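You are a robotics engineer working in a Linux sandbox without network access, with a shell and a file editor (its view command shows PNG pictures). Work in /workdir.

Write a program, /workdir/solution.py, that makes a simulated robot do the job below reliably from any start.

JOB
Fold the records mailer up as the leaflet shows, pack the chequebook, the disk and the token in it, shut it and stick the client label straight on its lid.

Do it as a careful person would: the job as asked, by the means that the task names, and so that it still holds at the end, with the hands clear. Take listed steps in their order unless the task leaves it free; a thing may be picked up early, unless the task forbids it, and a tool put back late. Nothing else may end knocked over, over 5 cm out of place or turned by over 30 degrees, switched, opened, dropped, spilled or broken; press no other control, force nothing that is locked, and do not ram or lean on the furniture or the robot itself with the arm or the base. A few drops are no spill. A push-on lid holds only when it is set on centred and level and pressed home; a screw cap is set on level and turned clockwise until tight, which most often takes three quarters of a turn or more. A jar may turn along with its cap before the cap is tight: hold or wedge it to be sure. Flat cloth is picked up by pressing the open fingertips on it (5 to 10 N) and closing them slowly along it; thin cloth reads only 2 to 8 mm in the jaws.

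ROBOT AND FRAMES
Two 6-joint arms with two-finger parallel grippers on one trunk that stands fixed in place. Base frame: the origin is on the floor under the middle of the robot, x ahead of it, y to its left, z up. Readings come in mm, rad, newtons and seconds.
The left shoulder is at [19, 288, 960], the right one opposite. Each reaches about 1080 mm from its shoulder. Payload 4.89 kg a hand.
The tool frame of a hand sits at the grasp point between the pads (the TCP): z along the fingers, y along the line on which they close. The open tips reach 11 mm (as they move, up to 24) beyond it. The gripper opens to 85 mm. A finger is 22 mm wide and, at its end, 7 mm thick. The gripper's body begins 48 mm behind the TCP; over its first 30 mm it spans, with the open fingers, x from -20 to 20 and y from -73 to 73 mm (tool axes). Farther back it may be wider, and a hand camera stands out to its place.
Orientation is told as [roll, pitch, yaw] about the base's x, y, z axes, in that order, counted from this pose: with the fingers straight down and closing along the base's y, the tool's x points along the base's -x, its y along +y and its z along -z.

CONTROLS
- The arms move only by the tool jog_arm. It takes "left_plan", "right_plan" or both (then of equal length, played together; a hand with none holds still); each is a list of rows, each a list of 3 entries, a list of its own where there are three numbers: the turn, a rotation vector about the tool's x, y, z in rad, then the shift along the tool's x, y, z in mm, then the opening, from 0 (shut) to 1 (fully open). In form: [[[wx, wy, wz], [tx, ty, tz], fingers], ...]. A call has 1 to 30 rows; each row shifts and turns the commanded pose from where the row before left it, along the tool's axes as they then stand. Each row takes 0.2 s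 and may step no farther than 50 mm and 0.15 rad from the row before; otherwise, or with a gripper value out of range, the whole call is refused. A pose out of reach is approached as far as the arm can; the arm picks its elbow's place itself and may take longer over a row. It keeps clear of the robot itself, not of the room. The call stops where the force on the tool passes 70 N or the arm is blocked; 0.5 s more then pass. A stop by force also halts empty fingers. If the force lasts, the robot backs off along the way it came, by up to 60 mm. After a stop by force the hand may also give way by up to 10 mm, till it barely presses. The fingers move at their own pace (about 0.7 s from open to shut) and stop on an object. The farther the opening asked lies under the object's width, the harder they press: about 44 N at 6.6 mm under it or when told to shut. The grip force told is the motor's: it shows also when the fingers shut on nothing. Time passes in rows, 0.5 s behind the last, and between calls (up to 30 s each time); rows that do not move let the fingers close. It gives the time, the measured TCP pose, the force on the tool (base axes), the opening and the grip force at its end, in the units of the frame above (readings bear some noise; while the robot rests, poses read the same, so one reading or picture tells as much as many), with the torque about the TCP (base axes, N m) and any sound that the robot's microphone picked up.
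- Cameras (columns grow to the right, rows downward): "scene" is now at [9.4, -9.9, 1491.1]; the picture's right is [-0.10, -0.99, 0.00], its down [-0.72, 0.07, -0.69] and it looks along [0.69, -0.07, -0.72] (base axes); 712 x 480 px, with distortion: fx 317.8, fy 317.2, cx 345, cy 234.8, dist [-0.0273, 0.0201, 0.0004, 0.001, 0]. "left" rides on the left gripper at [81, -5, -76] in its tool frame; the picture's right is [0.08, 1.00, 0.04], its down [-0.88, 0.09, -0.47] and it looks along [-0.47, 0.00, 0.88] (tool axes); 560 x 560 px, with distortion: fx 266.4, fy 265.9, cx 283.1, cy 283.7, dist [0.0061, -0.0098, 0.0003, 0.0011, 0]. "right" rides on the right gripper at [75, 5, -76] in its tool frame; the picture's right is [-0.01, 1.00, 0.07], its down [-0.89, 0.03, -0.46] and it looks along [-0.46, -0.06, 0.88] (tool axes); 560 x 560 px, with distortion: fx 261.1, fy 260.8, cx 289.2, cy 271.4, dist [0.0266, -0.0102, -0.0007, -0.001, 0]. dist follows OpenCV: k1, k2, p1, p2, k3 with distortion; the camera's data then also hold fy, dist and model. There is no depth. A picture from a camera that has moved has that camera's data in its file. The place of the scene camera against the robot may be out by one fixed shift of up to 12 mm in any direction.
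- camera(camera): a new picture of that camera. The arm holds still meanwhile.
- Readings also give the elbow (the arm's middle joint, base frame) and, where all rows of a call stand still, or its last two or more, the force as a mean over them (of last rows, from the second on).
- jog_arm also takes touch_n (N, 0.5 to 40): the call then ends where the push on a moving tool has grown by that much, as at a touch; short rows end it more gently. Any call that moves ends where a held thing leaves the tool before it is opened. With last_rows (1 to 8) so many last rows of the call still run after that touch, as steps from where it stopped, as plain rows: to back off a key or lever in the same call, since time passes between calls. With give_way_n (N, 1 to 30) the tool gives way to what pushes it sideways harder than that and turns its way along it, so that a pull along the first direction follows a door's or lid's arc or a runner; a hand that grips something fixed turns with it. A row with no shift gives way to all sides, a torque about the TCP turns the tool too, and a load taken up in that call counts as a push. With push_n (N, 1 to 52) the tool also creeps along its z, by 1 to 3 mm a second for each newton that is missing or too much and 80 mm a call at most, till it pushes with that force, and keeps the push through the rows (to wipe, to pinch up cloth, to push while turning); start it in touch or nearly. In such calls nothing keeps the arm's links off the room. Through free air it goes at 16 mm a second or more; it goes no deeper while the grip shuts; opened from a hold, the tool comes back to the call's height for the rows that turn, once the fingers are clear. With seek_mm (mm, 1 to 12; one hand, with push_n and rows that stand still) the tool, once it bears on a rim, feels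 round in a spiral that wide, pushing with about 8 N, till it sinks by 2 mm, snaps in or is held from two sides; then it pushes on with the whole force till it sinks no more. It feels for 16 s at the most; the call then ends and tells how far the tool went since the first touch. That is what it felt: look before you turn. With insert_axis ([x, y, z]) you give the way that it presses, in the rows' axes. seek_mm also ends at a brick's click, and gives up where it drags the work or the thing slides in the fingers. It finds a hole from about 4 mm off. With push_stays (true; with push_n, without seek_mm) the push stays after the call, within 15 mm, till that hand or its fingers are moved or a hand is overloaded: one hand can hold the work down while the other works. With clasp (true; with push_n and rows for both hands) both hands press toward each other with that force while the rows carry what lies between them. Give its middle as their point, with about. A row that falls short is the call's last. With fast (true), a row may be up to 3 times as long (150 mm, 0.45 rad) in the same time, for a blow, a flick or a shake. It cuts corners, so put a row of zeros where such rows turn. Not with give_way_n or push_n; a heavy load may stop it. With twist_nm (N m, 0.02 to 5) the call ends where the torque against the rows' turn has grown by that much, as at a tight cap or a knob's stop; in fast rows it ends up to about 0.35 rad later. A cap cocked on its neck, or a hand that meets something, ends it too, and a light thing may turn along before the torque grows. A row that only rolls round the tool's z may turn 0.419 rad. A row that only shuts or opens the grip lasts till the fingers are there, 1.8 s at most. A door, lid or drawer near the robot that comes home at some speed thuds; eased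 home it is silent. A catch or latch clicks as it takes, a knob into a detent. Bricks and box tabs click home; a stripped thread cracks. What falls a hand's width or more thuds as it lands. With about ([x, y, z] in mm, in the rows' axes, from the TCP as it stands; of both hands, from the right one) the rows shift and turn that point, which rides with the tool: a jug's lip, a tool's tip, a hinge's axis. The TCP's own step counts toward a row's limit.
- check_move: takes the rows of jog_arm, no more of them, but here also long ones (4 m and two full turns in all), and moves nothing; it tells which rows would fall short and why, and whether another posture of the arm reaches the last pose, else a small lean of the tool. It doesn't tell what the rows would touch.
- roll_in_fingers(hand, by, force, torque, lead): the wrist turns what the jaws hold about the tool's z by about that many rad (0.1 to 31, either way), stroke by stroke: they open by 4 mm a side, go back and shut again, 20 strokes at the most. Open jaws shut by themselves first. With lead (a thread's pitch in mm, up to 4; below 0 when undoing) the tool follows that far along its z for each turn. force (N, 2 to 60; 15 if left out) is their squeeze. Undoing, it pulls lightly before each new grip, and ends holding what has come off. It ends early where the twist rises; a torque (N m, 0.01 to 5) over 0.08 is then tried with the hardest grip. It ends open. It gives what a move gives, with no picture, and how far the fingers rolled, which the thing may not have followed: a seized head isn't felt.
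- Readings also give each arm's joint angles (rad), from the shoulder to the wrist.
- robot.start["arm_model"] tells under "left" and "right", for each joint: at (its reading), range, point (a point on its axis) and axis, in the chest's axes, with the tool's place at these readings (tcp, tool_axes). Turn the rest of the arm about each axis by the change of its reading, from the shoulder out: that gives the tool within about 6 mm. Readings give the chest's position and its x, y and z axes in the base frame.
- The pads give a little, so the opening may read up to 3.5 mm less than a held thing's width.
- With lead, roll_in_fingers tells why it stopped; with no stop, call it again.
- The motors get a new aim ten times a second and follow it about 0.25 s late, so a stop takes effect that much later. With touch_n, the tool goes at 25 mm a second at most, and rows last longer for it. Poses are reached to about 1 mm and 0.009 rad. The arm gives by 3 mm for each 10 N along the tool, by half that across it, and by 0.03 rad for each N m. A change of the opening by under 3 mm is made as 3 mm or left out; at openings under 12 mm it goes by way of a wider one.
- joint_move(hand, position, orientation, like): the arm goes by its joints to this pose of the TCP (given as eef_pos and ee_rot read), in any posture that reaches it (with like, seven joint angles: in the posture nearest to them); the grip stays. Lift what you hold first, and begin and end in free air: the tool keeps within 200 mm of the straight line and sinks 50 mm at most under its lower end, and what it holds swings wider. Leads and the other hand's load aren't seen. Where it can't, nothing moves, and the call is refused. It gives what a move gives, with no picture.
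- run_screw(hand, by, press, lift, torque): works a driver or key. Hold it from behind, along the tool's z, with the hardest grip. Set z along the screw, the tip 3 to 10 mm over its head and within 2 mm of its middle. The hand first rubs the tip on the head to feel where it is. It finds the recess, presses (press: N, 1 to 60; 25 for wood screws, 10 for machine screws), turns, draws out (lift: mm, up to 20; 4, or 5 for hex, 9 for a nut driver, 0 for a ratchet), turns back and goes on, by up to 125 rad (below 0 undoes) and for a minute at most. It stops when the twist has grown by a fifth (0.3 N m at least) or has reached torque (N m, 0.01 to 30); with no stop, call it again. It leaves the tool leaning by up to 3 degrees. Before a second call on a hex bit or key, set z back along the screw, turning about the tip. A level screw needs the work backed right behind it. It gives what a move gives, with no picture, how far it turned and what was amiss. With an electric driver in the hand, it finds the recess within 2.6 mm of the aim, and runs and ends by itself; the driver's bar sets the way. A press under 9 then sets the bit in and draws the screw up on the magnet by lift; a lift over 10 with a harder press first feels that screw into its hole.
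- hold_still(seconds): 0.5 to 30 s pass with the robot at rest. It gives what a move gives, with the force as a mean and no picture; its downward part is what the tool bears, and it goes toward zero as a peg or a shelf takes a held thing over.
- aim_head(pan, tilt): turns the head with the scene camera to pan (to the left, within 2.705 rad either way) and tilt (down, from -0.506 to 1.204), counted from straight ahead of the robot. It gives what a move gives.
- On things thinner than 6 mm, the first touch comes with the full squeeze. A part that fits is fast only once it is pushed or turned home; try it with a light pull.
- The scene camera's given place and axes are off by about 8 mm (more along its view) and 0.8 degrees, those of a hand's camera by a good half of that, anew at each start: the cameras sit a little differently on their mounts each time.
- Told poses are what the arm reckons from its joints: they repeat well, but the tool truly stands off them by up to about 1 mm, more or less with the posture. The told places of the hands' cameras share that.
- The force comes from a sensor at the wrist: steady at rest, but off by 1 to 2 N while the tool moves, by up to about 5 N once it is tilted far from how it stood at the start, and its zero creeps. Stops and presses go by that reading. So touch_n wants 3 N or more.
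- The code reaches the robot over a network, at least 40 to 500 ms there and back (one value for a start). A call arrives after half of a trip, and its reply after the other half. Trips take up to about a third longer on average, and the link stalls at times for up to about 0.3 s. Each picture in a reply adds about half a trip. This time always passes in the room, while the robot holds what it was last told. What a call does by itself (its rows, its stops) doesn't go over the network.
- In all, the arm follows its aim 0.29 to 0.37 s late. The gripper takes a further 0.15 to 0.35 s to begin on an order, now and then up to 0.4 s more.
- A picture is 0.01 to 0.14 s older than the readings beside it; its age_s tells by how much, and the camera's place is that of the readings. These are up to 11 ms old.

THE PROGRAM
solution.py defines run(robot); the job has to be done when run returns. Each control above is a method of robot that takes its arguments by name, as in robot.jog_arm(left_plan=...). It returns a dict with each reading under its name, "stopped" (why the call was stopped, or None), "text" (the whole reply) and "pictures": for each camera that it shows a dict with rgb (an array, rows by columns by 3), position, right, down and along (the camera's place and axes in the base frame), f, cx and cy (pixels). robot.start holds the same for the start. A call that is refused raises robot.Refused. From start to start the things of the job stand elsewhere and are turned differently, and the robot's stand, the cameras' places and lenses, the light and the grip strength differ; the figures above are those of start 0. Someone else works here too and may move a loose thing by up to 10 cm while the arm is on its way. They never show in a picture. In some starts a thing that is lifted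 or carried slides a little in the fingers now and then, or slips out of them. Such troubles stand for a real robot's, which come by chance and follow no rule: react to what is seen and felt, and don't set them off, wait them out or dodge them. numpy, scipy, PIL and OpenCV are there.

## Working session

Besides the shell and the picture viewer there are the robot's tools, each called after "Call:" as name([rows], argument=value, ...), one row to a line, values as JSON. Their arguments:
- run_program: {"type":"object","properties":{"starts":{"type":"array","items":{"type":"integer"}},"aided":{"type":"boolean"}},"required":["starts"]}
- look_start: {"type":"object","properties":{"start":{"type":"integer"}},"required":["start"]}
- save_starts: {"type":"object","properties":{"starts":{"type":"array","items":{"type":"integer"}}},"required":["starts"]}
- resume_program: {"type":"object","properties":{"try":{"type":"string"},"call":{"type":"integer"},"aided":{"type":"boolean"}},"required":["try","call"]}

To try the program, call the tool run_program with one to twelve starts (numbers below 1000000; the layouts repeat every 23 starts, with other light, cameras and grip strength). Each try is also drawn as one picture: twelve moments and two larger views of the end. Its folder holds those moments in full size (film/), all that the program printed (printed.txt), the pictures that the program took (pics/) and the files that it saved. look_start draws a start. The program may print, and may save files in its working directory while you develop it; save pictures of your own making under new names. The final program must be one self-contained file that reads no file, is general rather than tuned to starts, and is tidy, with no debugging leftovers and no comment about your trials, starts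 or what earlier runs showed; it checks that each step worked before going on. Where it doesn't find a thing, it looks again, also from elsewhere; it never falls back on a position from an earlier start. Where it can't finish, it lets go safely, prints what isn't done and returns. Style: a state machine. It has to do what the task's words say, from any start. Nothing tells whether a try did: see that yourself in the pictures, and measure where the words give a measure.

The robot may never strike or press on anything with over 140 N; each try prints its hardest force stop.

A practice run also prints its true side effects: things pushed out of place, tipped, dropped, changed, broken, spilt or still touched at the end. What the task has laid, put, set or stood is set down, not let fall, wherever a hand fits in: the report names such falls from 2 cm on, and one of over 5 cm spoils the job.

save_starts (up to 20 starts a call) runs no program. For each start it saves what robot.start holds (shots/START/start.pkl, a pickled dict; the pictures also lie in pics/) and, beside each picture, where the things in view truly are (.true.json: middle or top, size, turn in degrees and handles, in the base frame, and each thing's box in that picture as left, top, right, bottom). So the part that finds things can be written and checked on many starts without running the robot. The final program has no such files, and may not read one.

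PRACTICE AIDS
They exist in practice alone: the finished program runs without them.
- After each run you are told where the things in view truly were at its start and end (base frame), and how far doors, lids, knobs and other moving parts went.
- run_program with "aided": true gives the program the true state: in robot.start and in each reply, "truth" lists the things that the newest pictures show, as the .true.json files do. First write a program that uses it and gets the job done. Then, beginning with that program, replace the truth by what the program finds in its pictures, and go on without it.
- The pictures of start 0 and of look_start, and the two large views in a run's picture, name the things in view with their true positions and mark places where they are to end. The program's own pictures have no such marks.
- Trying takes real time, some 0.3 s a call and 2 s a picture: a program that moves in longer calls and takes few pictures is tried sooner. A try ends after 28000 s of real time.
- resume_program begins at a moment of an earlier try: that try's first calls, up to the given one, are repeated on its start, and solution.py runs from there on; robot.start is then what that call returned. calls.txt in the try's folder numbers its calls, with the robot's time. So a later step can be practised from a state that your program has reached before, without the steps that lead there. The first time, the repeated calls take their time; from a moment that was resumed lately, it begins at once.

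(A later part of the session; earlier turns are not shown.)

Call:
run_program(starts=[22,23,35,55,57,1,16,19], aided=true)

```text
start 22: the program ran to its end; ended at 688 s after 386 calls; force stops 0; side effects: none; picture: runs/054_start22/film.png
truly, at the start (base frame, mm): records mailer middle [826.0, -272.0, 735.0], turned -1.0 degrees; chequebook middle [483.0, -172.0, 741.0], turned 61.0 degrees; records mailer inside top [826.0, -268.0, 736.0], turned -1.0 degrees; disk middle [523.0, -37.0, 742.0], turned 0.0 degrees; token middle [627.0, -10.0, 741.0], turned 77.0 degrees; client label middle [1079.0, -157.0, 804.0], turned -4.0 degrees; records mailer left inner wall middle [625.0, -270.0, 735.0], turned to -0.0 degrees (shut 90.0, open 0.0); records mailer left front ear middle [711.0, -363.0, 735.0], turned to -0.0 degrees (shut 90.0, open 0.0); records mailer left wall top middle [663.0, -271.0, 735.0], turned to -0.0 degrees (shut 90.0, open 0.0); records mailer left lid wing middle [723.0, -86.0, 735.0], turned to 0.0 degrees (shut 90.0, open 0.0); records mailer left outer wall middle [701.0, -271.0, 735.0], turned to 0.0 degrees (shut 90.0, open 0.0); mailer leaflet middle [848.0, 191.0, 862.0], turned -8.0 degrees; records mailer tuck flap middle [829.0, 1.0, 735.0], turned to -0.0 degrees (shut 90.0, open 0.0); records mailer left back ear middle [713.0, -179.0, 735.0], turned to 0.0 degrees (shut 90.0, open 0.0); records mailer front wall middle [825.0, -365.0, 735.0], turned to 0.0 degrees (shut 90.0, open 0.0); records mailer lid middle [828.0, -87.0, 735.0], turned to -0.0 degrees (shut 90.0, open 0.0)
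truly, at the end (base frame, mm): client label middle [601.0, -217.0, 804.0], turned -61.0 degrees; records mailer right wall top middle [630.0, -280.0, 805.0], turned to 80.2 degrees (shut 90.0, open 0.0); records mailer left wall top middle [545.0, -126.0, 804.0], turned to 94.5 degrees (shut 90.0, open 0.0); records mailer right lid wing middle [627.0, -272.0, 776.0], turned to 89.2 degrees (shut 90.0, open 0.0); records mailer left lid wing middle [550.0, -132.0, 776.0], turned to 88.5 degrees (shut 90.0, open 0.0); records mailer right outer wall middle [631.0, -283.0, 770.0], turned to 89.7 degrees (shut 90.0, open 0.0); records mailer left outer wall middle [544.0, -123.0, 770.0], turned to 89.6 degrees (shut 90.0, open 0.0); records mailer right inner wall middle [628.0, -277.0, 771.0], turned to 99.1 degrees (shut 90.0, open 0.0); records mailer left inner wall middle [547.0, -129.0, 769.0], turned to 85.5 degrees (shut 90.0, open 0.0); records mailer lid middle [588.0, -203.0, 802.0], turned to 91.5 degrees (shut 90.0, open 0.0); records mailer front wall middle [536.0, -231.0, 769.0], turned to 89.6 degrees (shut 90.0, open 0.0); records mailer tuck flap middle [538.0, -230.0, 768.0], turned to 88.1 degrees (shut 90.0, open 0.0); records mailer back wall middle [639.0, -175.0, 770.0], turned to 90.8 degrees (shut 90.0, open 0.0); blue desk pad middle [832.0, -185.0, 731.0], turned -4.0 degrees
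truly, parts that move: records mailer left inner wall turns from 90 (shut) to 0 (open) degrees: -0 at the start, -0 to 109.8 on the way, 85.5 at the end; records mailer left front ear turns from 90 (shut) to 0 (open) degrees: -0 at the start, -77.7 to 172 on the way, 89.5 at the end; records mailer left wall top turns from 90 (shut) to 0 (open) degrees: -0 at the start, -0 to 97.6 on the way, 94.5 at the end; records mailer left lid wing turns from 90 (shut) to 0 (open) degrees: 0 at the start, 0 to 161.1 on the way, 88.5 at the end; records mailer left outer wall turns from 90 (shut) to 0 (open) degrees: 0 at the start, 0 to 90.4 on the way, 89.6 at the end; records mailer tuck flap turns from 90 (shut) to 0 (open) degrees: -0 at the start, -1 to 128.2 on the way, 88.1 at the end; records mailer left back ear turns from 90 (shut) to 0 (open) degrees: 0 at the start, -76 to 169.2 on the way, 89.5 at the end; records mailer front wall turns from 90 (shut) to 0 (open) degrees: 0 at the start, 0 to 161.3 on the way, 89.6 at the end
== press_label call 362 t=659
fetch_blank: the back crease has not given

start 23: the program ran to its end; ended at 830 s after 366 calls; force stops 0; side effects: none; picture: runs/054_start23/film.png
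truly, at the start (base frame, mm): records mailer middle [799.0, -316.0, 738.0], turned -46.0 degrees; chequebook middle [737.0, -42.0, 744.0], turned 91.0 degrees; records mailer inside top [802.0, -313.0, 740.0], turned -46.0 degrees; disk middle [522.0, -40.0, 743.0], turned 8.0 degrees; token middle [807.0, 28.0, 745.0], turned 142.0 degrees; client label middle [1080.0, -372.0, 807.0], turned -40.0 degrees; records mailer left front ear middle [654.0, -298.0, 738.0], turned to -0.0 degrees (shut 90.0, open 0.0); records mailer front wall middle [733.0, -380.0, 738.0], turned to 0.0 degrees (shut 90.0, open 0.0); records mailer left inner wall middle [660.0, -172.0, 738.0], turned to -0.0 degrees (shut 90.0, open 0.0); records mailer left outer wall middle [712.0, -225.0, 738.0], turned to -0.0 degrees (shut 90.0, open 0.0); records mailer left wall top middle [686.0, -198.0, 738.0], turned to -0.0 degrees (shut 90.0, open 0.0); records mailer right front ear middle [813.0, -461.0, 738.0], turned to -0.0 degrees (shut 90.0, open 0.0)
truly, at the end (base frame, mm): client label middle [675.0, -134.0, 807.0], turned -82.0 degrees; records mailer right wall top middle [680.0, -203.0, 808.0], turned to 85.0 degrees (shut 90.0, open 0.0); records mailer left wall top middle [655.0, -30.0, 807.0], turned to 90.2 degrees (shut 90.0, open 0.0); records mailer right lid wing middle [680.0, -195.0, 779.0], turned to 89.2 degrees (shut 90.0, open 0.0); records mailer left lid wing middle [657.0, -37.0, 779.0], turned to 89.2 degrees (shut 90.0, open 0.0); records mailer right outer wall middle [680.0, -207.0, 773.0], turned to 89.6 degrees (shut 90.0, open 0.0); records mailer left outer wall middle [654.0, -26.0, 773.0], turned to 89.6 degrees (shut 90.0, open 0.0); records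 mailer right inner wall middle [679.0, -200.0, 774.0], turned to 94.4 degrees (shut 90.0, open 0.0); records mailer left inner wall middle [655.0, -33.0, 773.0], turned to 89.2 degrees (shut 90.0, open 0.0); records mailer lid middle [668.0, -116.0, 805.0], turned to 91.5 degrees (shut 90.0, open 0.0); records mailer front wall middle [608.0, -125.0, 773.0], turned to 89.4 degrees (shut 90.0, open 0.0); records mailer tuck flap middle [611.0, -125.0, 772.0], turned to 88.1 degrees (shut 90.0, open 0.0); records mailer back wall middle [725.0, -108.0, 773.0], turned to 90.8 degrees (shut 90.0, open 0.0); blue desk pad middle [865.0, -247.0, 735.0], turned -40.0 degrees
truly, parts that move: records mailer left front ear turns from 90 (shut) to 0 (open) degrees: -0 at the start, -78.2 to 171.4 on the way, 89.5 at the end; records mailer front wall turns from 90 (shut) to 0 (open) degrees: 0 at the start, 0 to 161.5 on the way, 89.4 at the end; records mailer left inner wall turns from 90 (shut) to 0 (open) degrees: -0 at the start, -0 to 108.4 on the way, 89.2 at the end; records mailer left outer wall turns from 90 (shut) to 0 (open) degrees: -0 at the start, -0 to 90.3 on the way, 89.6 at the end; records mailer left wall top turns from 90 (shut) to 0 (open) degrees: -0 at the start, -0 to 91.2 on the way, 90.2 at the end; records mailer right front ear turns from 90 (shut) to 0 (open) degrees: -0 at the start, -78.2 to 168.6 on the way, 89.5 at the end; records mailer left back ear turns from 90 (shut) to 0 (open) degrees: 0 at the start, -74.6 to 164.8 on the way, 89.5 at the end; records mailer back wall turns from 90 (shut) to 0 (open) degrees: -0 at the start, -0.6 to 160.4 on the way, 90.8 at the end
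== press_label call 342 t=790
clear_space: the right hand lost what it held

start 35: the program ran to its end; ended at 706 s after 357 calls; force stops 0; side effects: none; picture: runs/054_start35/film.png
truly, at the start (base frame, mm): records mailer middle [778.0, -176.0, 736.0], turned -36.0 degrees; chequebook middle [682.0, 89.0, 743.0], turned -70.0 degrees; records mailer inside top [780.0, -173.0, 738.0], turned -36.0 degrees; disk middle [529.0, 32.0, 743.0], turned -143.0 degrees; token middle [751.0, 164.0, 743.0], turned 28.0 degrees; client label middle [1051.0, -231.0, 805.0], turned -42.0 degrees; records mailer front wall middle [723.0, -251.0, 736.0], turned to 0.0 degrees (shut 90.0, open 0.0); records mailer left front ear middle [632.0, -183.0, 736.0], turned to -0.0 degrees (shut 90.0, open 0.0); records mailer right front ear middle [816.0, -317.0, 736.0], turned to -0.0 degrees (shut 90.0, open 0.0); records mailer left outer wall middle [677.0, -102.0, 736.0], turned to 0.0 degrees (shut 90.0, open 0.0); records mailer right outer wall middle [879.0, -250.0, 736.0], turned to 0.0 degrees (shut 90.0, open 0.0); records mailer left wall top middle [646.0, -80.0, 736.0], turned to -0.0 degrees (shut 90.0, open 0.0); records mailer right wall top middle [910.0, -272.0, 736.0], turned to -0.0 degrees (shut 90.0, open 0.0); records mailer left inner wall middle [616.0, -58.0, 736.0], turned to -0.0 degrees (shut 90.0, open 0.0); records mailer back wall middle [833.0, -100.0, 736.0], turned to -0.0 degrees (shut 90.0, open 0.0); blue desk pad middle [838.0, -101.0, 733.0], turned -42.0 degrees
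truly, at the end (base frame, mm): client label middle [645.0, 21.0, 805.0], turned -84.0 degrees; records mailer left wall top middle [629.0, 126.0, 805.0], turned to 90.3 degrees (shut 90.0, open 0.0); records mailer right wall top middle [649.0, -49.0, 806.0], turned to 87.1 degrees (shut 90.0, open 0.0); records mailer left lid wing middle [631.0, 118.0, 777.0], turned to 89.2 degrees (shut 90.0, open 0.0); records mailer right lid wing middle [649.0, -41.0, 777.0], turned to 89.2 degrees (shut 90.0, open 0.0); records mailer left outer wall middle [628.0, 129.0, 771.0], turned to 89.6 degrees (shut 90.0, open 0.0); records mailer right outer wall middle [649.0, -52.0, 771.0], turned to 89.6 degrees (shut 90.0, open 0.0); records mailer right inner wall middle [648.0, -45.0, 772.0], turned to 92.3 degrees (shut 90.0, open 0.0); records mailer left inner wall middle [629.0, 122.0, 771.0], turned to 89.1 degrees (shut 90.0, open 0.0); records mailer lid middle [639.0, 39.0, 803.0], turned to 91.5 degrees (shut 90.0, open 0.0); records mailer front wall middle [580.0, 32.0, 771.0], turned to 89.5 degrees (shut 90.0, open 0.0); records mailer tuck flap middle [583.0, 32.0, 770.0], turned to 88.1 degrees (shut 90.0, open 0.0); records mailer back wall middle [697.0, 45.0, 771.0], turned to 90.8 degrees (shut 90.0, open 0.0); blue desk pad middle [839.0, -102.0, 733.0], turned -42.0 degrees
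truly, parts that move: records mailer front wall turns from 90 (shut) to 0 (open) degrees: 0 at the start, 0 to 161.8 on the way, 89.5 at the end; records mailer left front ear turns from 90 (shut) to 0 (open) degrees: -0 at the start, -78.9 to 171.9 on the way, 89.5 at the end; records mailer right front ear turns from 90 (shut) to 0 (open) degrees: -0 at the start, -78.9 to 169.9 on the way, 89.5 at the end; records mailer left outer wall turns from 90 (shut) to 0 (open) degrees: 0 at the start, 0 to 90.4 on the way, 89.6 at the end; records mailer right outer wall turns from 90 (shut) to 0 (open) degrees: 0 at the start, 0 to 90.5 on the way, 89.6 at the end; records mailer left wall top turns from 90 (shut) to 0 (open) degrees: -0 at the start, -0 to 97.9 on the way, 90.3 at the end; records mailer right wall top turns from 90 (shut) to 0 (open) degrees: -0 at the start, -0 to 88.1 on the way, 87.1 at the end; records mailer left inner wall turns from 90 (shut) to 0 (open) degrees: -0 at the start, -0 to 107.3 on the way, 89.1 at the end
== press_label call 333 t=673

start 55: the program ran to its end; ended at 208 s after 100 calls; force stops 0; side effects: none; picture: runs/054_start55/film.png
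truly, at the start (base frame, mm): records mailer middle [794.0, -229.0, 746.0], turned -36.0 degrees; chequebook middle [701.0, 14.0, 752.0], turned 147.0 degrees; records mailer inside top [796.0, -225.0, 748.0], turned -36.0 degrees; disk middle [567.0, 52.0, 753.0], turned 80.0 degrees; token middle [635.0, 130.0, 753.0], turned -137.0 degrees; client label middle [1068.0, -272.0, 816.0], turned -38.0 degrees; records mailer left front ear middle [647.0, -235.0, 747.0], turned to 0.1 degrees (shut 90.0, open 0.0); records mailer front wall middle [738.0, -304.0, 746.0], turned to 0.0 degrees (shut 90.0, open 0.0); records mailer left outer wall middle [693.0, -154.0, 746.0], turned to -0.0 degrees (shut 90.0, open 0.0); records mailer left wall top middle [662.0, -132.0, 746.0], turned to 0.0 degrees (shut 90.0, open 0.0); records mailer left inner wall middle [632.0, -109.0, 746.0], turned to 0.0 degrees (shut 90.0, open 0.0); records mailer left lid wing middle [819.0, -17.0, 746.0], turned to 0.0 degrees (shut 90.0, open 0.0); records mailer right front ear middle [830.0, -370.0, 746.0], turned to -0.0 degrees (shut 90.0, open 0.0); records mailer left back ear middle [757.0, -87.0, 746.0], turned to 0.0 degrees (shut 90.0, open 0.0)
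truly, at the end (base frame, mm): records mailer middle [638.0, -28.0, 757.0], turned -83.0 degrees; chequebook middle [334.0, 6.0, 748.0], turned -128.0 degrees; records mailer inside top [643.0, -28.0, 758.0], turned -83.0 degrees; disk middle [397.0, 87.0, 749.0], turned 52.0 degrees; token middle [451.0, 154.0, 749.0], turned -128.0 degrees; client label middle [1068.0, -272.0, 816.0], turned -38.0 degrees; records mailer right front ear middle [567.0, -152.0, 784.0], turned to 0.2 degrees (shut 90.0, open 0.0); records mailer left front ear middle [539.0, 74.0, 784.0], turned to 0.1 degrees (shut 90.0, open 0.0); records mailer left wall top middle [618.0, 134.0, 757.0], turned to -0.0 degrees (shut 90.0, open 0.0); records mailer left inner wall middle [614.0, 171.0, 757.0], turned to -0.0 degrees (shut 90.0, open 0.0); records mailer right wall top middle [659.0, -190.0, 757.0], turned to -0.0 degrees (shut 90.0, open 0.0); records mailer right inner wall middle [663.0, -227.0, 757.0], turned to -0.0 degrees (shut 90.0, open 0.0); records mailer left outer wall middle [623.0, 96.0, 757.0], turned to 0.1 degrees (shut 90.0, open 0.0); records mailer right outer wall middle [654.0, -153.0, 757.0], turned to 0.0 degrees (shut 90.0, open 0.0); records mailer front wall middle [552.0, -39.0, 785.0], turned to 20.6 degrees (shut 90.0, open 0.0); records mailer left back ear middle [715.0, 96.0, 747.0], turned to 0.0 degrees (shut 90.0, open 0.0)
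truly, parts that move: records mailer left front ear turns from 90 (shut) to 0 (open) degrees: 0.1 at the start, 0.1 to 0.1 on the way, 0.1 at the end; records mailer front wall turns from 90 (shut) to 0 (open) degrees: 0 at the start, 0 to 47.7 on the way, 20.6 at the end; records mailer left outer wall turns from 90 (shut) to 0 (open) degrees: -0 at the start, -0 to 0.7 on the way, 0.1 at the end; records mailer left wall top turns from 90 (shut) to 0 (open) degrees: 0 at the start, 0 to 0 on the way, -0 at the end; records mailer left inner wall turns from 90 (shut) to 0 (open) degrees: 0 at the start, 0 to 0 on the way, -0 at the end; records mailer left lid wing turns from 90 (shut) to 0 (open) degrees: 0 at the start, 0 to 0.1 on the way, 0.1 at the end; records mailer right front ear turns from 90 (shut) to 0 (open) degrees: -0 at the start, -0 to 0.2 on the way, 0.2 at the end; records mailer left back ear turns from 90 (shut) to 0 (open) degrees: 0 at the start, 0 to 0 on the way, 0 at the end
== fetch_blank call 91 t=185
fetch_blank: the back crease has not given
fetch_blank: the mailer does not look as it should
fetch_blank: the mailer does not look as it should
fetch_blank: the mailer does not look as it should
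Not done: fold the mailer, pack the chequebook, pack the disk, pack the token, shut the mailer, stick the label on

start 57: the program ran to its end; ended at 775 s after 373 calls; force stops 0; side effects: none; picture: runs/054_start57/film.png
truly, at the start (base frame, mm): records mailer middle [749.0, -433.0, 740.0], turned -39.0 degrees; chequebook middle [752.0, -132.0, 747.0], turned -172.0 degrees; records mailer inside top [752.0, -430.0, 742.0], turned -39.0 degrees; disk middle [517.0, -175.0, 747.0], turned -158.0 degrees; token middle [712.0, -31.0, 747.0], turned -52.0 degrees; client label middle [1011.0, -531.0, 809.0], turned -49.0 degrees; records mailer left front ear middle [603.0, -432.0, 740.0], turned to 0.1 degrees (shut 90.0, open 0.0); records mailer front wall middle [690.0, -505.0, 740.0], turned to 0.0 degrees (shut 90.0, open 0.0); records mailer left inner wall middle [594.0, -306.0, 740.0], turned to 0.0 degrees (shut 90.0, open 0.0); records mailer left wall top middle [623.0, -330.0, 740.0], turned to 0.0 degrees (shut 90.0, open 0.0); records mailer left outer wall middle [652.0, -354.0, 740.0], turned to -0.0 degrees (shut 90.0, open 0.0); records mailer right front ear middle [779.0, -576.0, 740.0], turned to -0.0 degrees (shut 90.0, open 0.0); records mailer left back ear middle [719.0, -290.0, 740.0], turned to 0.0 degrees (shut 90.0, open 0.0); records mailer left lid wing middle [785.0, -223.0, 740.0], turned to 0.0 degrees (shut 90.0, open 0.0)
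truly, at the end (base frame, mm): client label middle [636.0, -231.0, 809.0], turned -94.0 degrees; records mailer left wall top middle [638.0, -123.0, 809.0], turned to 93.5 degrees (shut 90.0, open 0.0); records mailer right wall top middle [627.0, -298.0, 810.0], turned to 79.8 degrees (shut 90.0, open 0.0); records mailer left lid wing middle [639.0, -131.0, 781.0], turned to 89.1 degrees (shut 90.0, open 0.0); records mailer right lid wing middle [629.0, -290.0, 781.0], turned to 89.2 degrees (shut 90.0, open 0.0); records mailer left outer wall middle [638.0, -120.0, 775.0], turned to 89.6 degrees (shut 90.0, open 0.0); records mailer right outer wall middle [627.0, -301.0, 775.0], turned to 89.7 degrees (shut 90.0, open 0.0); records mailer right inner wall middle [628.0, -294.0, 777.0], turned to 99.5 degrees (shut 90.0, open 0.0); records mailer left inner wall middle [638.0, -127.0, 775.0], turned to 85.9 degrees (shut 90.0, open 0.0); records mailer lid middle [633.0, -211.0, 807.0], turned to 91.5 degrees (shut 90.0, open 0.0); records mailer front wall middle [574.0, -207.0, 775.0], turned to 89.4 degrees (shut 90.0, open 0.0); records mailer tuck flap middle [577.0, -207.0, 774.0], turned to 88.1 degrees (shut 90.0, open 0.0); records mailer back wall middle [691.0, -214.0, 775.0], turned to 90.8 degrees (shut 90.0, open 0.0); blue desk pad middle [817.0, -375.0, 737.0], turned -49.0 degrees
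truly, parts that move: records mailer left front ear turns from 90 (shut) to 0 (open) degrees: 0.1 at the start, -77.8 to 169.2 on the way, 89.5 at the end; records mailer front wall turns from 90 (shut) to 0 (open) degrees: 0 at the start, 0 to 161.4 on the way, 89.4 at the end; records mailer left inner wall turns from 90 (shut) to 0 (open) degrees: 0 at the start, 0 to 99.2 on the way, 85.9 at the end; records mailer left wall top turns from 90 (shut) to 0 (open) degrees: 0 at the start, 0 to 94.5 on the way, 93.5 at the end; records mailer left outer wall turns from 90 (shut) to 0 (open) degrees: -0 at the start, -0 to 90.4 on the way, 89.6 at the end; records mailer right front ear turns from 90 (shut) to 0 (open) degrees: -0 at the start, -77.8 to 169.8 on the way, 89.5 at the end; records mailer left back ear turns from 90 (shut) to 0 (open) degrees: 0 at the start, -76.1 to 168.8 on the way, 89.5 at the end; records mailer left lid wing turns from 90 (shut) to 0 (open) degrees: 0 at the start, 0 to 161.6 on the way, 89.1 at the end
== press_label call 349 t=739
clear_space: the right hand lost what it held

start 1: the program ran to its end; ended at 719 s after 366 calls; force stops 0; side effects: none; picture: runs/054_start1/film.png
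truly, at the start (base frame, mm): records mailer middle [809.0, -531.0, 746.0], turned -46.0 degrees; chequebook middle [828.0, -116.0, 752.0], turned -53.0 degrees; records mailer inside top [811.0, -528.0, 747.0], turned -46.0 degrees; disk middle [632.0, -71.0, 751.0], turned -55.0 degrees; token middle [723.0, -212.0, 752.0], turned 56.0 degrees; client label middle [1049.0, -563.0, 815.0], turned -48.0 degrees; records mailer left front ear middle [663.0, -513.0, 746.0], turned to -0.0 degrees (shut 90.0, open 0.0); records mailer left inner wall middle [669.0, -386.0, 746.0], turned to -0.0 degrees (shut 90.0, open 0.0); records mailer left wall top middle [695.0, -413.0, 746.0], turned to -0.0 degrees (shut 90.0, open 0.0); records mailer left outer wall middle [721.0, -440.0, 746.0], turned to -0.0 degrees (shut 90.0, open 0.0)
truly, at the end (base frame, mm): client label middle [672.0, -267.0, 814.0], turned -90.0 degrees; records mailer left wall top middle [668.0, -160.0, 815.0], turned to 89.1 degrees (shut 90.0, open 0.0); records mailer right wall top middle [665.0, -335.0, 815.0], turned to 80.7 degrees (shut 90.0, open 0.0); records mailer left lid wing middle [669.0, -168.0, 787.0], turned to 89.2 degrees (shut 90.0, open 0.0); records mailer left outer wall middle [668.0, -156.0, 780.0], turned to 89.6 degrees (shut 90.0, open 0.0); records mailer left inner wall middle [668.0, -164.0, 781.0], turned to 90.3 degrees (shut 90.0, open 0.0); records mailer right lid wing middle [667.0, -327.0, 787.0], turned to 89.2 degrees (shut 90.0, open 0.0); records mailer right outer wall middle [665.0, -338.0, 780.0], turned to 89.7 degrees (shut 90.0, open 0.0); records mailer right inner wall middle [665.0, -331.0, 782.0], turned to 98.6 degrees (shut 90.0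, open 0.0); records mailer lid middle [667.0, -247.0, 812.0], turned to 91.5 degrees (shut 90.0, open 0.0); records mailer front wall middle [607.0, -247.0, 780.0], turned to 89.4 degrees (shut 90.0, open 0.0); records mailer tuck flap middle [610.0, -247.0, 779.0], turned to 88.1 degrees (shut 90.0, open 0.0); records mailer back wall middle [725.0, -248.0, 780.0], turned to 90.8 degrees (shut 90.0, open 0.0); blue desk pad middle [851.0, -413.0, 742.0], turned -48.0 degrees
truly, parts that move: records mailer left front ear turns from 90 (shut) to 0 (open) degrees: -0 at the start, -77.2 to 170.5 on the way, 89.5 at the end; records mailer left inner wall turns from 90 (shut) to 0 (open) degrees: -0 at the start, -0 to 109.6 on the way, 90.3 at the end; records mailer left wall top turns from 90 (shut) to 0 (open) degrees: -0 at the start, -0 to 97 on the way, 89.1 at the end; records mailer left outer wall turns from 90 (shut) to 0 (open) degrees: -0 at the start, -0 to 90.4 on the way, 89.6 at the end; records mailer left back ear turns from 90 (shut) to 0 (open) degrees: 0 at the start, -66.6 to 165.8 on the way, 89.5 at the end; records mailer front wall turns from 90 (shut) to 0 (open) degrees: 0 at the start, 0 to 161.3 on the way, 89.4 at the end; records mailer back wall turns from 90 (shut) to 0 (open) degrees: -0 at the start, -0.5 to 158.9 on the way, 90.8 at the end; records mailer left lid wing turns from 90 (shut) to 0 (open) degrees: 0 at the start, 0 to 162.3 on the way, 89.2 at the end
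== press_label call 342 t=688

start 16: the program ran to its end; ended at 241 s after 129 calls; force stops 0; side effects: none; picture: runs/054_start16/film.png
truly, at the start (base frame, mm): records mailer middle [824.0, -462.0, 747.0], turned -31.0 degrees; chequebook middle [746.0, -166.0, 753.0], turned -122.0 degrees; records mailer inside top [826.0, -459.0, 749.0], turned -31.0 degrees; disk middle [654.0, -23.0, 752.0], turned 165.0 degrees; token middle [771.0, -50.0, 754.0], turned -92.0 degrees; client label middle [1062.0, -513.0, 816.0], turned -49.0 degrees; records mailer left front ear middle [678.0, -482.0, 747.0], turned to -0.0 degrees (shut 90.0, open 0.0); records mailer left inner wall middle [652.0, -358.0, 747.0], turned to -0.0 degrees (shut 90.0, open 0.0); records mailer left wall top middle [684.0, -377.0, 747.0], turned to -0.0 degrees (shut 90.0, open 0.0); records mailer left outer wall middle [716.0, -397.0, 747.0], turned to 0.0 degrees (shut 90.0, open 0.0); records mailer front wall middle [775.0, -542.0, 747.0], turned to 0.0 degrees (shut 90.0, open 0.0)
truly, at the end (base frame, mm): records mailer middle [695.0, -199.0, 747.0], turned -96.0 degrees; chequebook middle [391.0, -107.0, 749.0], turned -138.0 degrees; records mailer inside top [699.0, -200.0, 749.0], turned -96.0 degrees; disk middle [470.0, -36.0, 750.0], turned -138.0 degrees; token middle [539.0, 24.0, 750.0], turned -139.0 degrees; client label middle [1062.0, -513.0, 816.0], turned -49.0 degrees; records mailer left front ear middle [615.0, -77.0, 748.0], turned to 1.1 degrees (shut 90.0, open 0.0); records mailer right front ear middle [592.0, -303.0, 748.0], turned to -0.1 degrees (shut 90.0, open 0.0); records mailer right wall top middle [678.0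, -362.0, 747.0], turned to -0.1 degrees (shut 90.0, open 0.0); records mailer right inner wall middle [675.0, -399.0, 747.0], turned to 0.1 degrees (shut 90.0, open 0.0); records mailer left wall top middle [711.0, -37.0, 747.0], turned to 0.2 degrees (shut 90.0, open 0.0); records mailer right outer wall middle [682.0, -324.0, 747.0], turned to 0.1 degrees (shut 90.0, open 0.0); records mailer left inner wall middle [715.0, 0.0, 748.0], turned to 0.2 degrees (shut 90.0, open 0.0); records mailer left outer wall middle [707.0, -74.0, 747.0], turned to 0.1 degrees (shut 90.0, open 0.0); records mailer right back ear middle [774.0, -322.0, 754.0], turned to -0.1 degrees (shut 90.0, open 0.0); records mailer front wall middle [602.0, -190.0, 748.0], turned to 0.8 degrees (shut 90.0, open 0.0)
truly, parts that move: records mailer left front ear turns from 90 (shut) to 0 (open) degrees: -0 at the start, -0 to 1.1 on the way, 1.1 at the end; records mailer left inner wall turns from 90 (shut) to 0 (open) degrees: -0 at the start, -0.1 to 0.2 on the way, 0.2 at the end; records mailer left wall top turns from 90 (shut) to 0 (open) degrees: -0 at the start, -0.2 to 0.2 on the way, 0.2 at the end; records mailer left outer wall turns from 90 (shut) to 0 (open) degrees: 0 at the start, 0 to 0.2 on the way, 0.1 at the end; records mailer front wall turns from 90 (shut) to 0 (open) degrees: 0 at the start, 0 to 0.8 on the way, 0.8 at the end; records mailer left back ear turns from 90 (shut) to 0 (open) degrees: 0 at the start, 0 to 0.2 on the way, 0.1 at the end; records mailer back wall turns from 90 (shut) to 0 (open) degrees: -0 at the start, -0.5 to 41.9 on the way, 12.4 at the end; records mailer left lid wing turns from 90 (shut) to 0 (open) degrees: 0 at the start, 0 to 0.5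 on the way, 0.5 at the end
== fetch_blank call 108 t=202
fetch_blank: the right hand lost what it held
fetch_blank: the right hand lost what it held
fetch_blank: the right hand lost what it held
fetch_blank: the right hand lost what it held
Not done: fold the mailer, pack the chequebook, pack the disk, pack the token, shut the mailer, stick the label on

start 19: the program ran to its end; ended at 682 s after 365 calls; force stops 0; side effects: none; picture: runs/054_start19/film.png
truly, at the start (base frame, mm): records mailer middle [800.0, -362.0, 735.0], turned -52.0 degrees; chequebook middle [846.0, -72.0, 741.0], turned -21.0 degrees; records mailer inside top [803.0, -359.0, 736.0], turned -52.0 degrees; disk middle [578.0, -99.0, 741.0], turned 103.0 degrees; token middle [757.0, 44.0, 741.0], turned -24.0 degrees; client label middle [1058.0, -464.0, 804.0], turned -50.0 degrees; records mailer left front ear middle [657.0, -330.0, 735.0], turned to -0.0 degrees (shut 90.0, open 0.0); records mailer front wall middle [727.0, -420.0, 735.0], turned to 0.0 degrees (shut 90.0, open 0.0); records mailer left inner wall middle [675.0, -205.0, 735.0], turned to -0.0 degrees (shut 90.0, open 0.0); records mailer left outer wall middle [722.0, -264.0, 735.0], turned to 0.0 degrees (shut 90.0, open 0.0); records mailer right front ear middle [798.0, -508.0, 735.0], turned to -0.0 degrees (shut 90.0, open 0.0); records mailer left wall top middle [698.0, -234.0, 735.0], turned to -0.0 degrees (shut 90.0, open 0.0); records mailer left back ear middle [801.0, -215.0, 735.0], turned to 0.0 degrees (shut 90.0, open 0.0); records mailer left lid wing middle [880.0, -164.0, 735.0], turned to 0.0 degrees (shut 90.0, open 0.0); records mailer right outer wall middle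 [878.0, -460.0, 735.0], turned to 0.0 degrees (shut 90.0, open 0.0)
truly, at the end (base frame, mm): client label middle [695.0, -156.0, 803.0], turned -93.0 degrees; records mailer right wall top middle [687.0, -224.0, 805.0], turned to 80.0 degrees (shut 90.0, open 0.0); records mailer left wall top middle [697.0, -49.0, 804.0], turned to 94.2 degrees (shut 90.0, open 0.0); records mailer left lid wing middle [698.0, -57.0, 776.0], turned to 88.6 degrees (shut 90.0, open 0.0); records mailer right lid wing middle [689.0, -217.0, 776.0], turned to 89.2 degrees (shut 90.0, open 0.0); records mailer left outer wall middle [697.0, -46.0, 770.0], turned to 89.6 degrees (shut 90.0, open 0.0); records mailer right outer wall middle [687.0, -228.0, 770.0], turned to 89.7 degrees (shut 90.0, open 0.0); records mailer right inner wall middle [687.0, -220.0, 771.0], turned to 99.3 degrees (shut 90.0, open 0.0); records mailer left inner wall middle [697.0, -53.0, 769.0], turned to 85.7 degrees (shut 90.0, open 0.0); records mailer lid middle [692.0, -137.0, 802.0], turned to 91.5 degrees (shut 90.0, open 0.0); records mailer front wall middle [633.0, -133.0, 769.0], turned to 89.4 degrees (shut 90.0, open 0.0); records mailer tuck flap middle [636.0, -133.0, 768.0], turned to 88.1 degrees (shut 90.0, open 0.0); records mailer back wall middle [750.0, -140.0, 770.0], turned to 90.8 degrees (shut 90.0, open 0.0); blue desk pad middle [868.0, -304.0, 731.0], turned -50.0 degrees
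truly, parts that move: records mailer left front ear turns from 90 (shut) to 0 (open) degrees: -0 at the start, -78.3 to 170.9 on the way, 89.5 at the end; records mailer front wall turns from 90 (shut) to 0 (open) degrees: 0 at the start, 0 to 161.5 on the way, 89.4 at the end; records mailer left inner wall turns from 90 (shut) to 0 (open) degrees: -0 at the start, -0 to 109.3 on the way, 85.7 at the end; records mailer left outer wall turns from 90 (shut) to 0 (open) degrees: 0 at the start, 0 to 90.4 on the way, 89.6 at the end; records mailer right front ear turns from 90 (shut) to 0 (open) degrees: -0 at the start, -78.3 to 170.4 on the way, 89.5 at the end; records mailer left wall top turns from 90 (shut) to 0 (open) degrees: -0 at the start, -0 to 97.6 on the way, 94.2 at the end; records mailer left back ear turns from 90 (shut) to 0 (open) degrees: 0 at the start, -74.6 to 167.2 on the way, 89.5 at the end; records mailer left lid wing turns from 90 (shut) to 0 (open) degrees: 0 at the start, 0 to 158.4 on the way, 88.6 at the end
== press_label call 341 t=650
```

```bash
cd /workdir && wc -l src/*.py && cat src/a_geom.py src/b_arms.py
```

```text
  110 src/a_geom.py
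  115 src/b_arms.py
  262 src/c_shapes.py
  154 src/d_eyes.py
  736 src/e_job.py
 1377 total
"""Fold the records mailer, pack it, shut it and label it."""
import re
from collections import Counter
from contextlib import suppress
from itertools import product

import cv2
import numpy as np
from scipy.ndimage import gaussian_filter
from scipy.spatial.transform import Rotation

HANDS = ('left', 'right')
CAMERAS = ('scene', *HANDS)
SIDE = {'left': -1, 'right': 1}
OTHER = {'left': 'right', 'right': 'left'}
X, Y, Z = np.eye(3)
inv = np.linalg.inv


class Trouble(Exception):
    """A step has not worked."""


def require(condition, otherwise):
    if not condition:
        raise Trouble(otherwise)


# ---------------------------------------------------------------- geometry (mm, degrees)

def sin(a):
    return np.sin(np.radians(a))


def cos(a):
    return np.cos(np.radians(a))


def unit(v):
    return np.asarray(v, float) / np.linalg.norm(v)


def pose(R, p):
    T = np.eye(4)
    T[:3, :3], T[:3, 3] = R, p
    return T


def shift(x, y, z):
    return pose(np.eye(3), (x, y, z))


def turn(axis, angle, about=(0, 0, 0)):
    R = Rotation.from_rotvec(unit(axis) * np.radians(angle)).as_matrix()
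    return pose(R, np.asarray(about) - R @ about)


def level(x, y, z, yaw):
    return shift(x, y, z) @ turn(Z, yaw)


def yaw_of(T):
    return np.degrees(np.arctan2(T[1, 0], T[0, 0]))


def wrap(a, period=360):
    return (a + period / 2) % period - period / 2


def apply(T, points):
    return np.asarray(points, float) @ T[:3, :3].T + T[:3, 3]


def twist(A, B):
    return Rotation.from_matrix(A[:3, :3].T @ B[:3, :3]).as_rotvec()


def blend(A, B, s):
    R = A[:3, :3] @ Rotation.from_rotvec(twist(A, B) * s).as_matrix()
    return pose(R, A[:3, 3] + s * (B[:3, 3] - A[:3, 3]))


def apart(A, B):
    """Distance in mm and angle in rad between two poses."""
    return np.linalg.norm(A[:3, 3] - B[:3, 3]), np.linalg.norm(twist(A, B))


def tip_reach(gap):
    """How far the fingertips stand beyond the TCP at this opening."""
    return 23.8 - 0.9425 * (56.96 - np.sqrt(57.15 ** 2 - (gap / 2 - 4.93) ** 2))


def tool(point, lean=(0, 0), camera=-X, gap=0, at=(0, 0)):
    """TCP pose that puts the place `at` of the fingertips' end on `point`.

    The wrist leans by `lean` toward +x and +y; the hand's camera faces `camera`.
    """
    z = -unit([*np.tan(np.radians(lean)), 1])
    x = unit(camera - z * (np.asarray(camera) @ z))
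    R = np.column_stack([x, np.cross(z, x), z])
    return pose(R, np.asarray(point, float) - R @ (*at, tip_reach(gap)))


def touching(point, normal, lean, camera):
    """TCP pose in which the shut fingertips touch a face with this outward normal."""
    R = tool(point, lean, camera)[:3, :3]
    stand_off = np.abs(normal @ R[:, :2]) @ (11, 7)
    return tool(np.asarray(point) + normal * stand_off, lean, camera)


# ---------------------------------------------------------------- the arms

ARM_STIFFNESS = 2.5        # N for each mm that a hand is held off its aim
WRIST = (0, 0, -242)       # in the tool's frame
WRIST_REACH = 860          # from the arm's base, at desk height


class Arms:
    """Moves the hands through poses given in the base frame."""

    def __init__(self, robot):
        self.robot = robot
        self.reply = robot.start
        self.gap = {h: min(85.0, robot.start[h + '_finger_gap']) for h in HANDS}
        self.aim = {h: self.pose(h) for h in HANDS}
        self.pressing, self.carrying = set(), set()
        self.clicks = 0
        model, chest = robot.start['arm_model'], robot.start['chest position']
        self.base = {h: np.add(model[h]['point'][0], chest)[:2] for h in HANDS}

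    def pose(self, hand):
        R = Rotation.from_euler('xyz', self.reply[hand + '_ee_rot']).as_matrix()
        return pose(R @ np.diag([-1.0, 1.0, -1.0]), self.reply[hand + '_eef_pos'])

    def tips(self, hand):
        return apply(self.pose(hand), (0, 0, tip_reach(self.opening(hand))))

    def force(self, hand):
        return np.array(self.reply[hand + '_contact_force'])

    def moment(self, hand):
        return np.array(self.reply[hand + '_moment'])

    def opening(self, hand):
        return self.reply[hand + '_finger_gap']

    def stroke(self, hand, way, step=20, rad=0.14, rest=0, **options):
        """Go on from the last aim through `way`: poses, and openings for the rows after them."""
        self.pressing.discard(hand)
        rows, last = [], self.aim[hand]
        for goal in way:
            if np.ndim(goal) == 0:
                self.gap[hand] = float(goal)
                continue
            n = max(1, int(np.ceil(max(np.divide(apart(last, goal), (step, rad))))))
            rows += [(blend(last, goal, (i + 1) / n), self.gap[hand]) for i in range(n)]
            last = goal
        rows += [(last, self.gap[hand])] * rest
        while rows:
            plan = []
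            for goal, gap in rows[:30]:
                move = inv(self.aim[hand]) @ goal
                plan.append([twist(self.aim[hand], goal).round(6).tolist(), move[:3, 3].round(4).tolist(), gap / 85])
                self.aim[hand] = goal
            self.reply = self.robot.jog_arm(**{hand + '_plan': plan}, **options)
            stop = self.reply['stopped']
            self.clicks += ''.join(re.findall('heard:.*', self.reply['text'])).count('click')
            self.aim[OTHER[hand]] = self.pose(OTHER[hand])
            if stop or 'push_n' in options:
                self.aim[hand] = self.pose(hand)
            if not stop:
                rows = rows[30:]
            elif 'left the tool' in stop and hand not in self.carrying:
                left_over = [w for goal, gap in rows[int(re.search(r'row (\d+)', stop)[1]) - 1:] for w in (gap, goal)]
                return self.stroke(hand, left_over, 49, 0.149, **options)
            elif 'left the tool' in stop:
                self.carrying.discard(hand)
                raise Trouble(f'the {hand} hand lost what it held')
            elif 'touch_n' in options:
                return True
            else:
                raise Trouble(stop)
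        return False

    def travel(self, hand, way, step=45):
        """Move through free air."""
        if hand in self.pressing:
            self.nudge(hand, 22 * Z)
        self.aim[hand] = self.pose(hand)
        before, goal = [self.aim[hand], *(w for w in way if np.ndim(w))][-2:]
        length = apart(before, goal)[0]
        easing = [blend(goal, before, d / length) for d in (40, 18, 6) if d < length]
        self.stroke(hand, way[:-1] + easing + [goal], step)
        if apart(self.aim[hand], self.pose(hand))[0] > 2:
            goal, self.aim[hand] = self.aim[hand], self.pose(hand)
            self.stroke(hand, [goal], step)
        if apart(self.aim[hand], self.pose(hand))[0] > 8:
            raise Trouble(f'the {hand} hand fell short of its place')

    def nudge(self, hand, by, **options):
        return self.stroke(hand, [shift(*by) @ self.aim[hand]], **options)

    def grip(self, hand, gap):
        self.stroke(hand, [gap], rest=2)
        return self.opening(hand)

    def release(self, hand, by):
        self.carrying.discard(hand)
        self.grip(hand, min(85, self.opening(hand) + by))

    def feel_down(self, hand, depth, force=3.5, step=3):
        """Lower the hand till it touches; tells whether it did."""
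        return self.nudge(hand, -depth * Z, step=step, touch_n=force)

    def press(self, hand, force):
        """Press straight down from just over a surface, till this hand is moved again."""
        options = dict(push_n=force, insert_axis=(-self.aim[hand][2, :3]).tolist(), push_stays=True)
        unloaded = self.force(hand)
        self.stroke(hand, [], rest=8, **options)
        drag = (self.force(hand) - unloaded) * (1, 1, 0)
        if np.linalg.norm(drag) > 3:
            self.nudge(hand, drag / ARM_STIFFNESS, step=2, rest=3, **options)
        self.pressing.add(hand)
```

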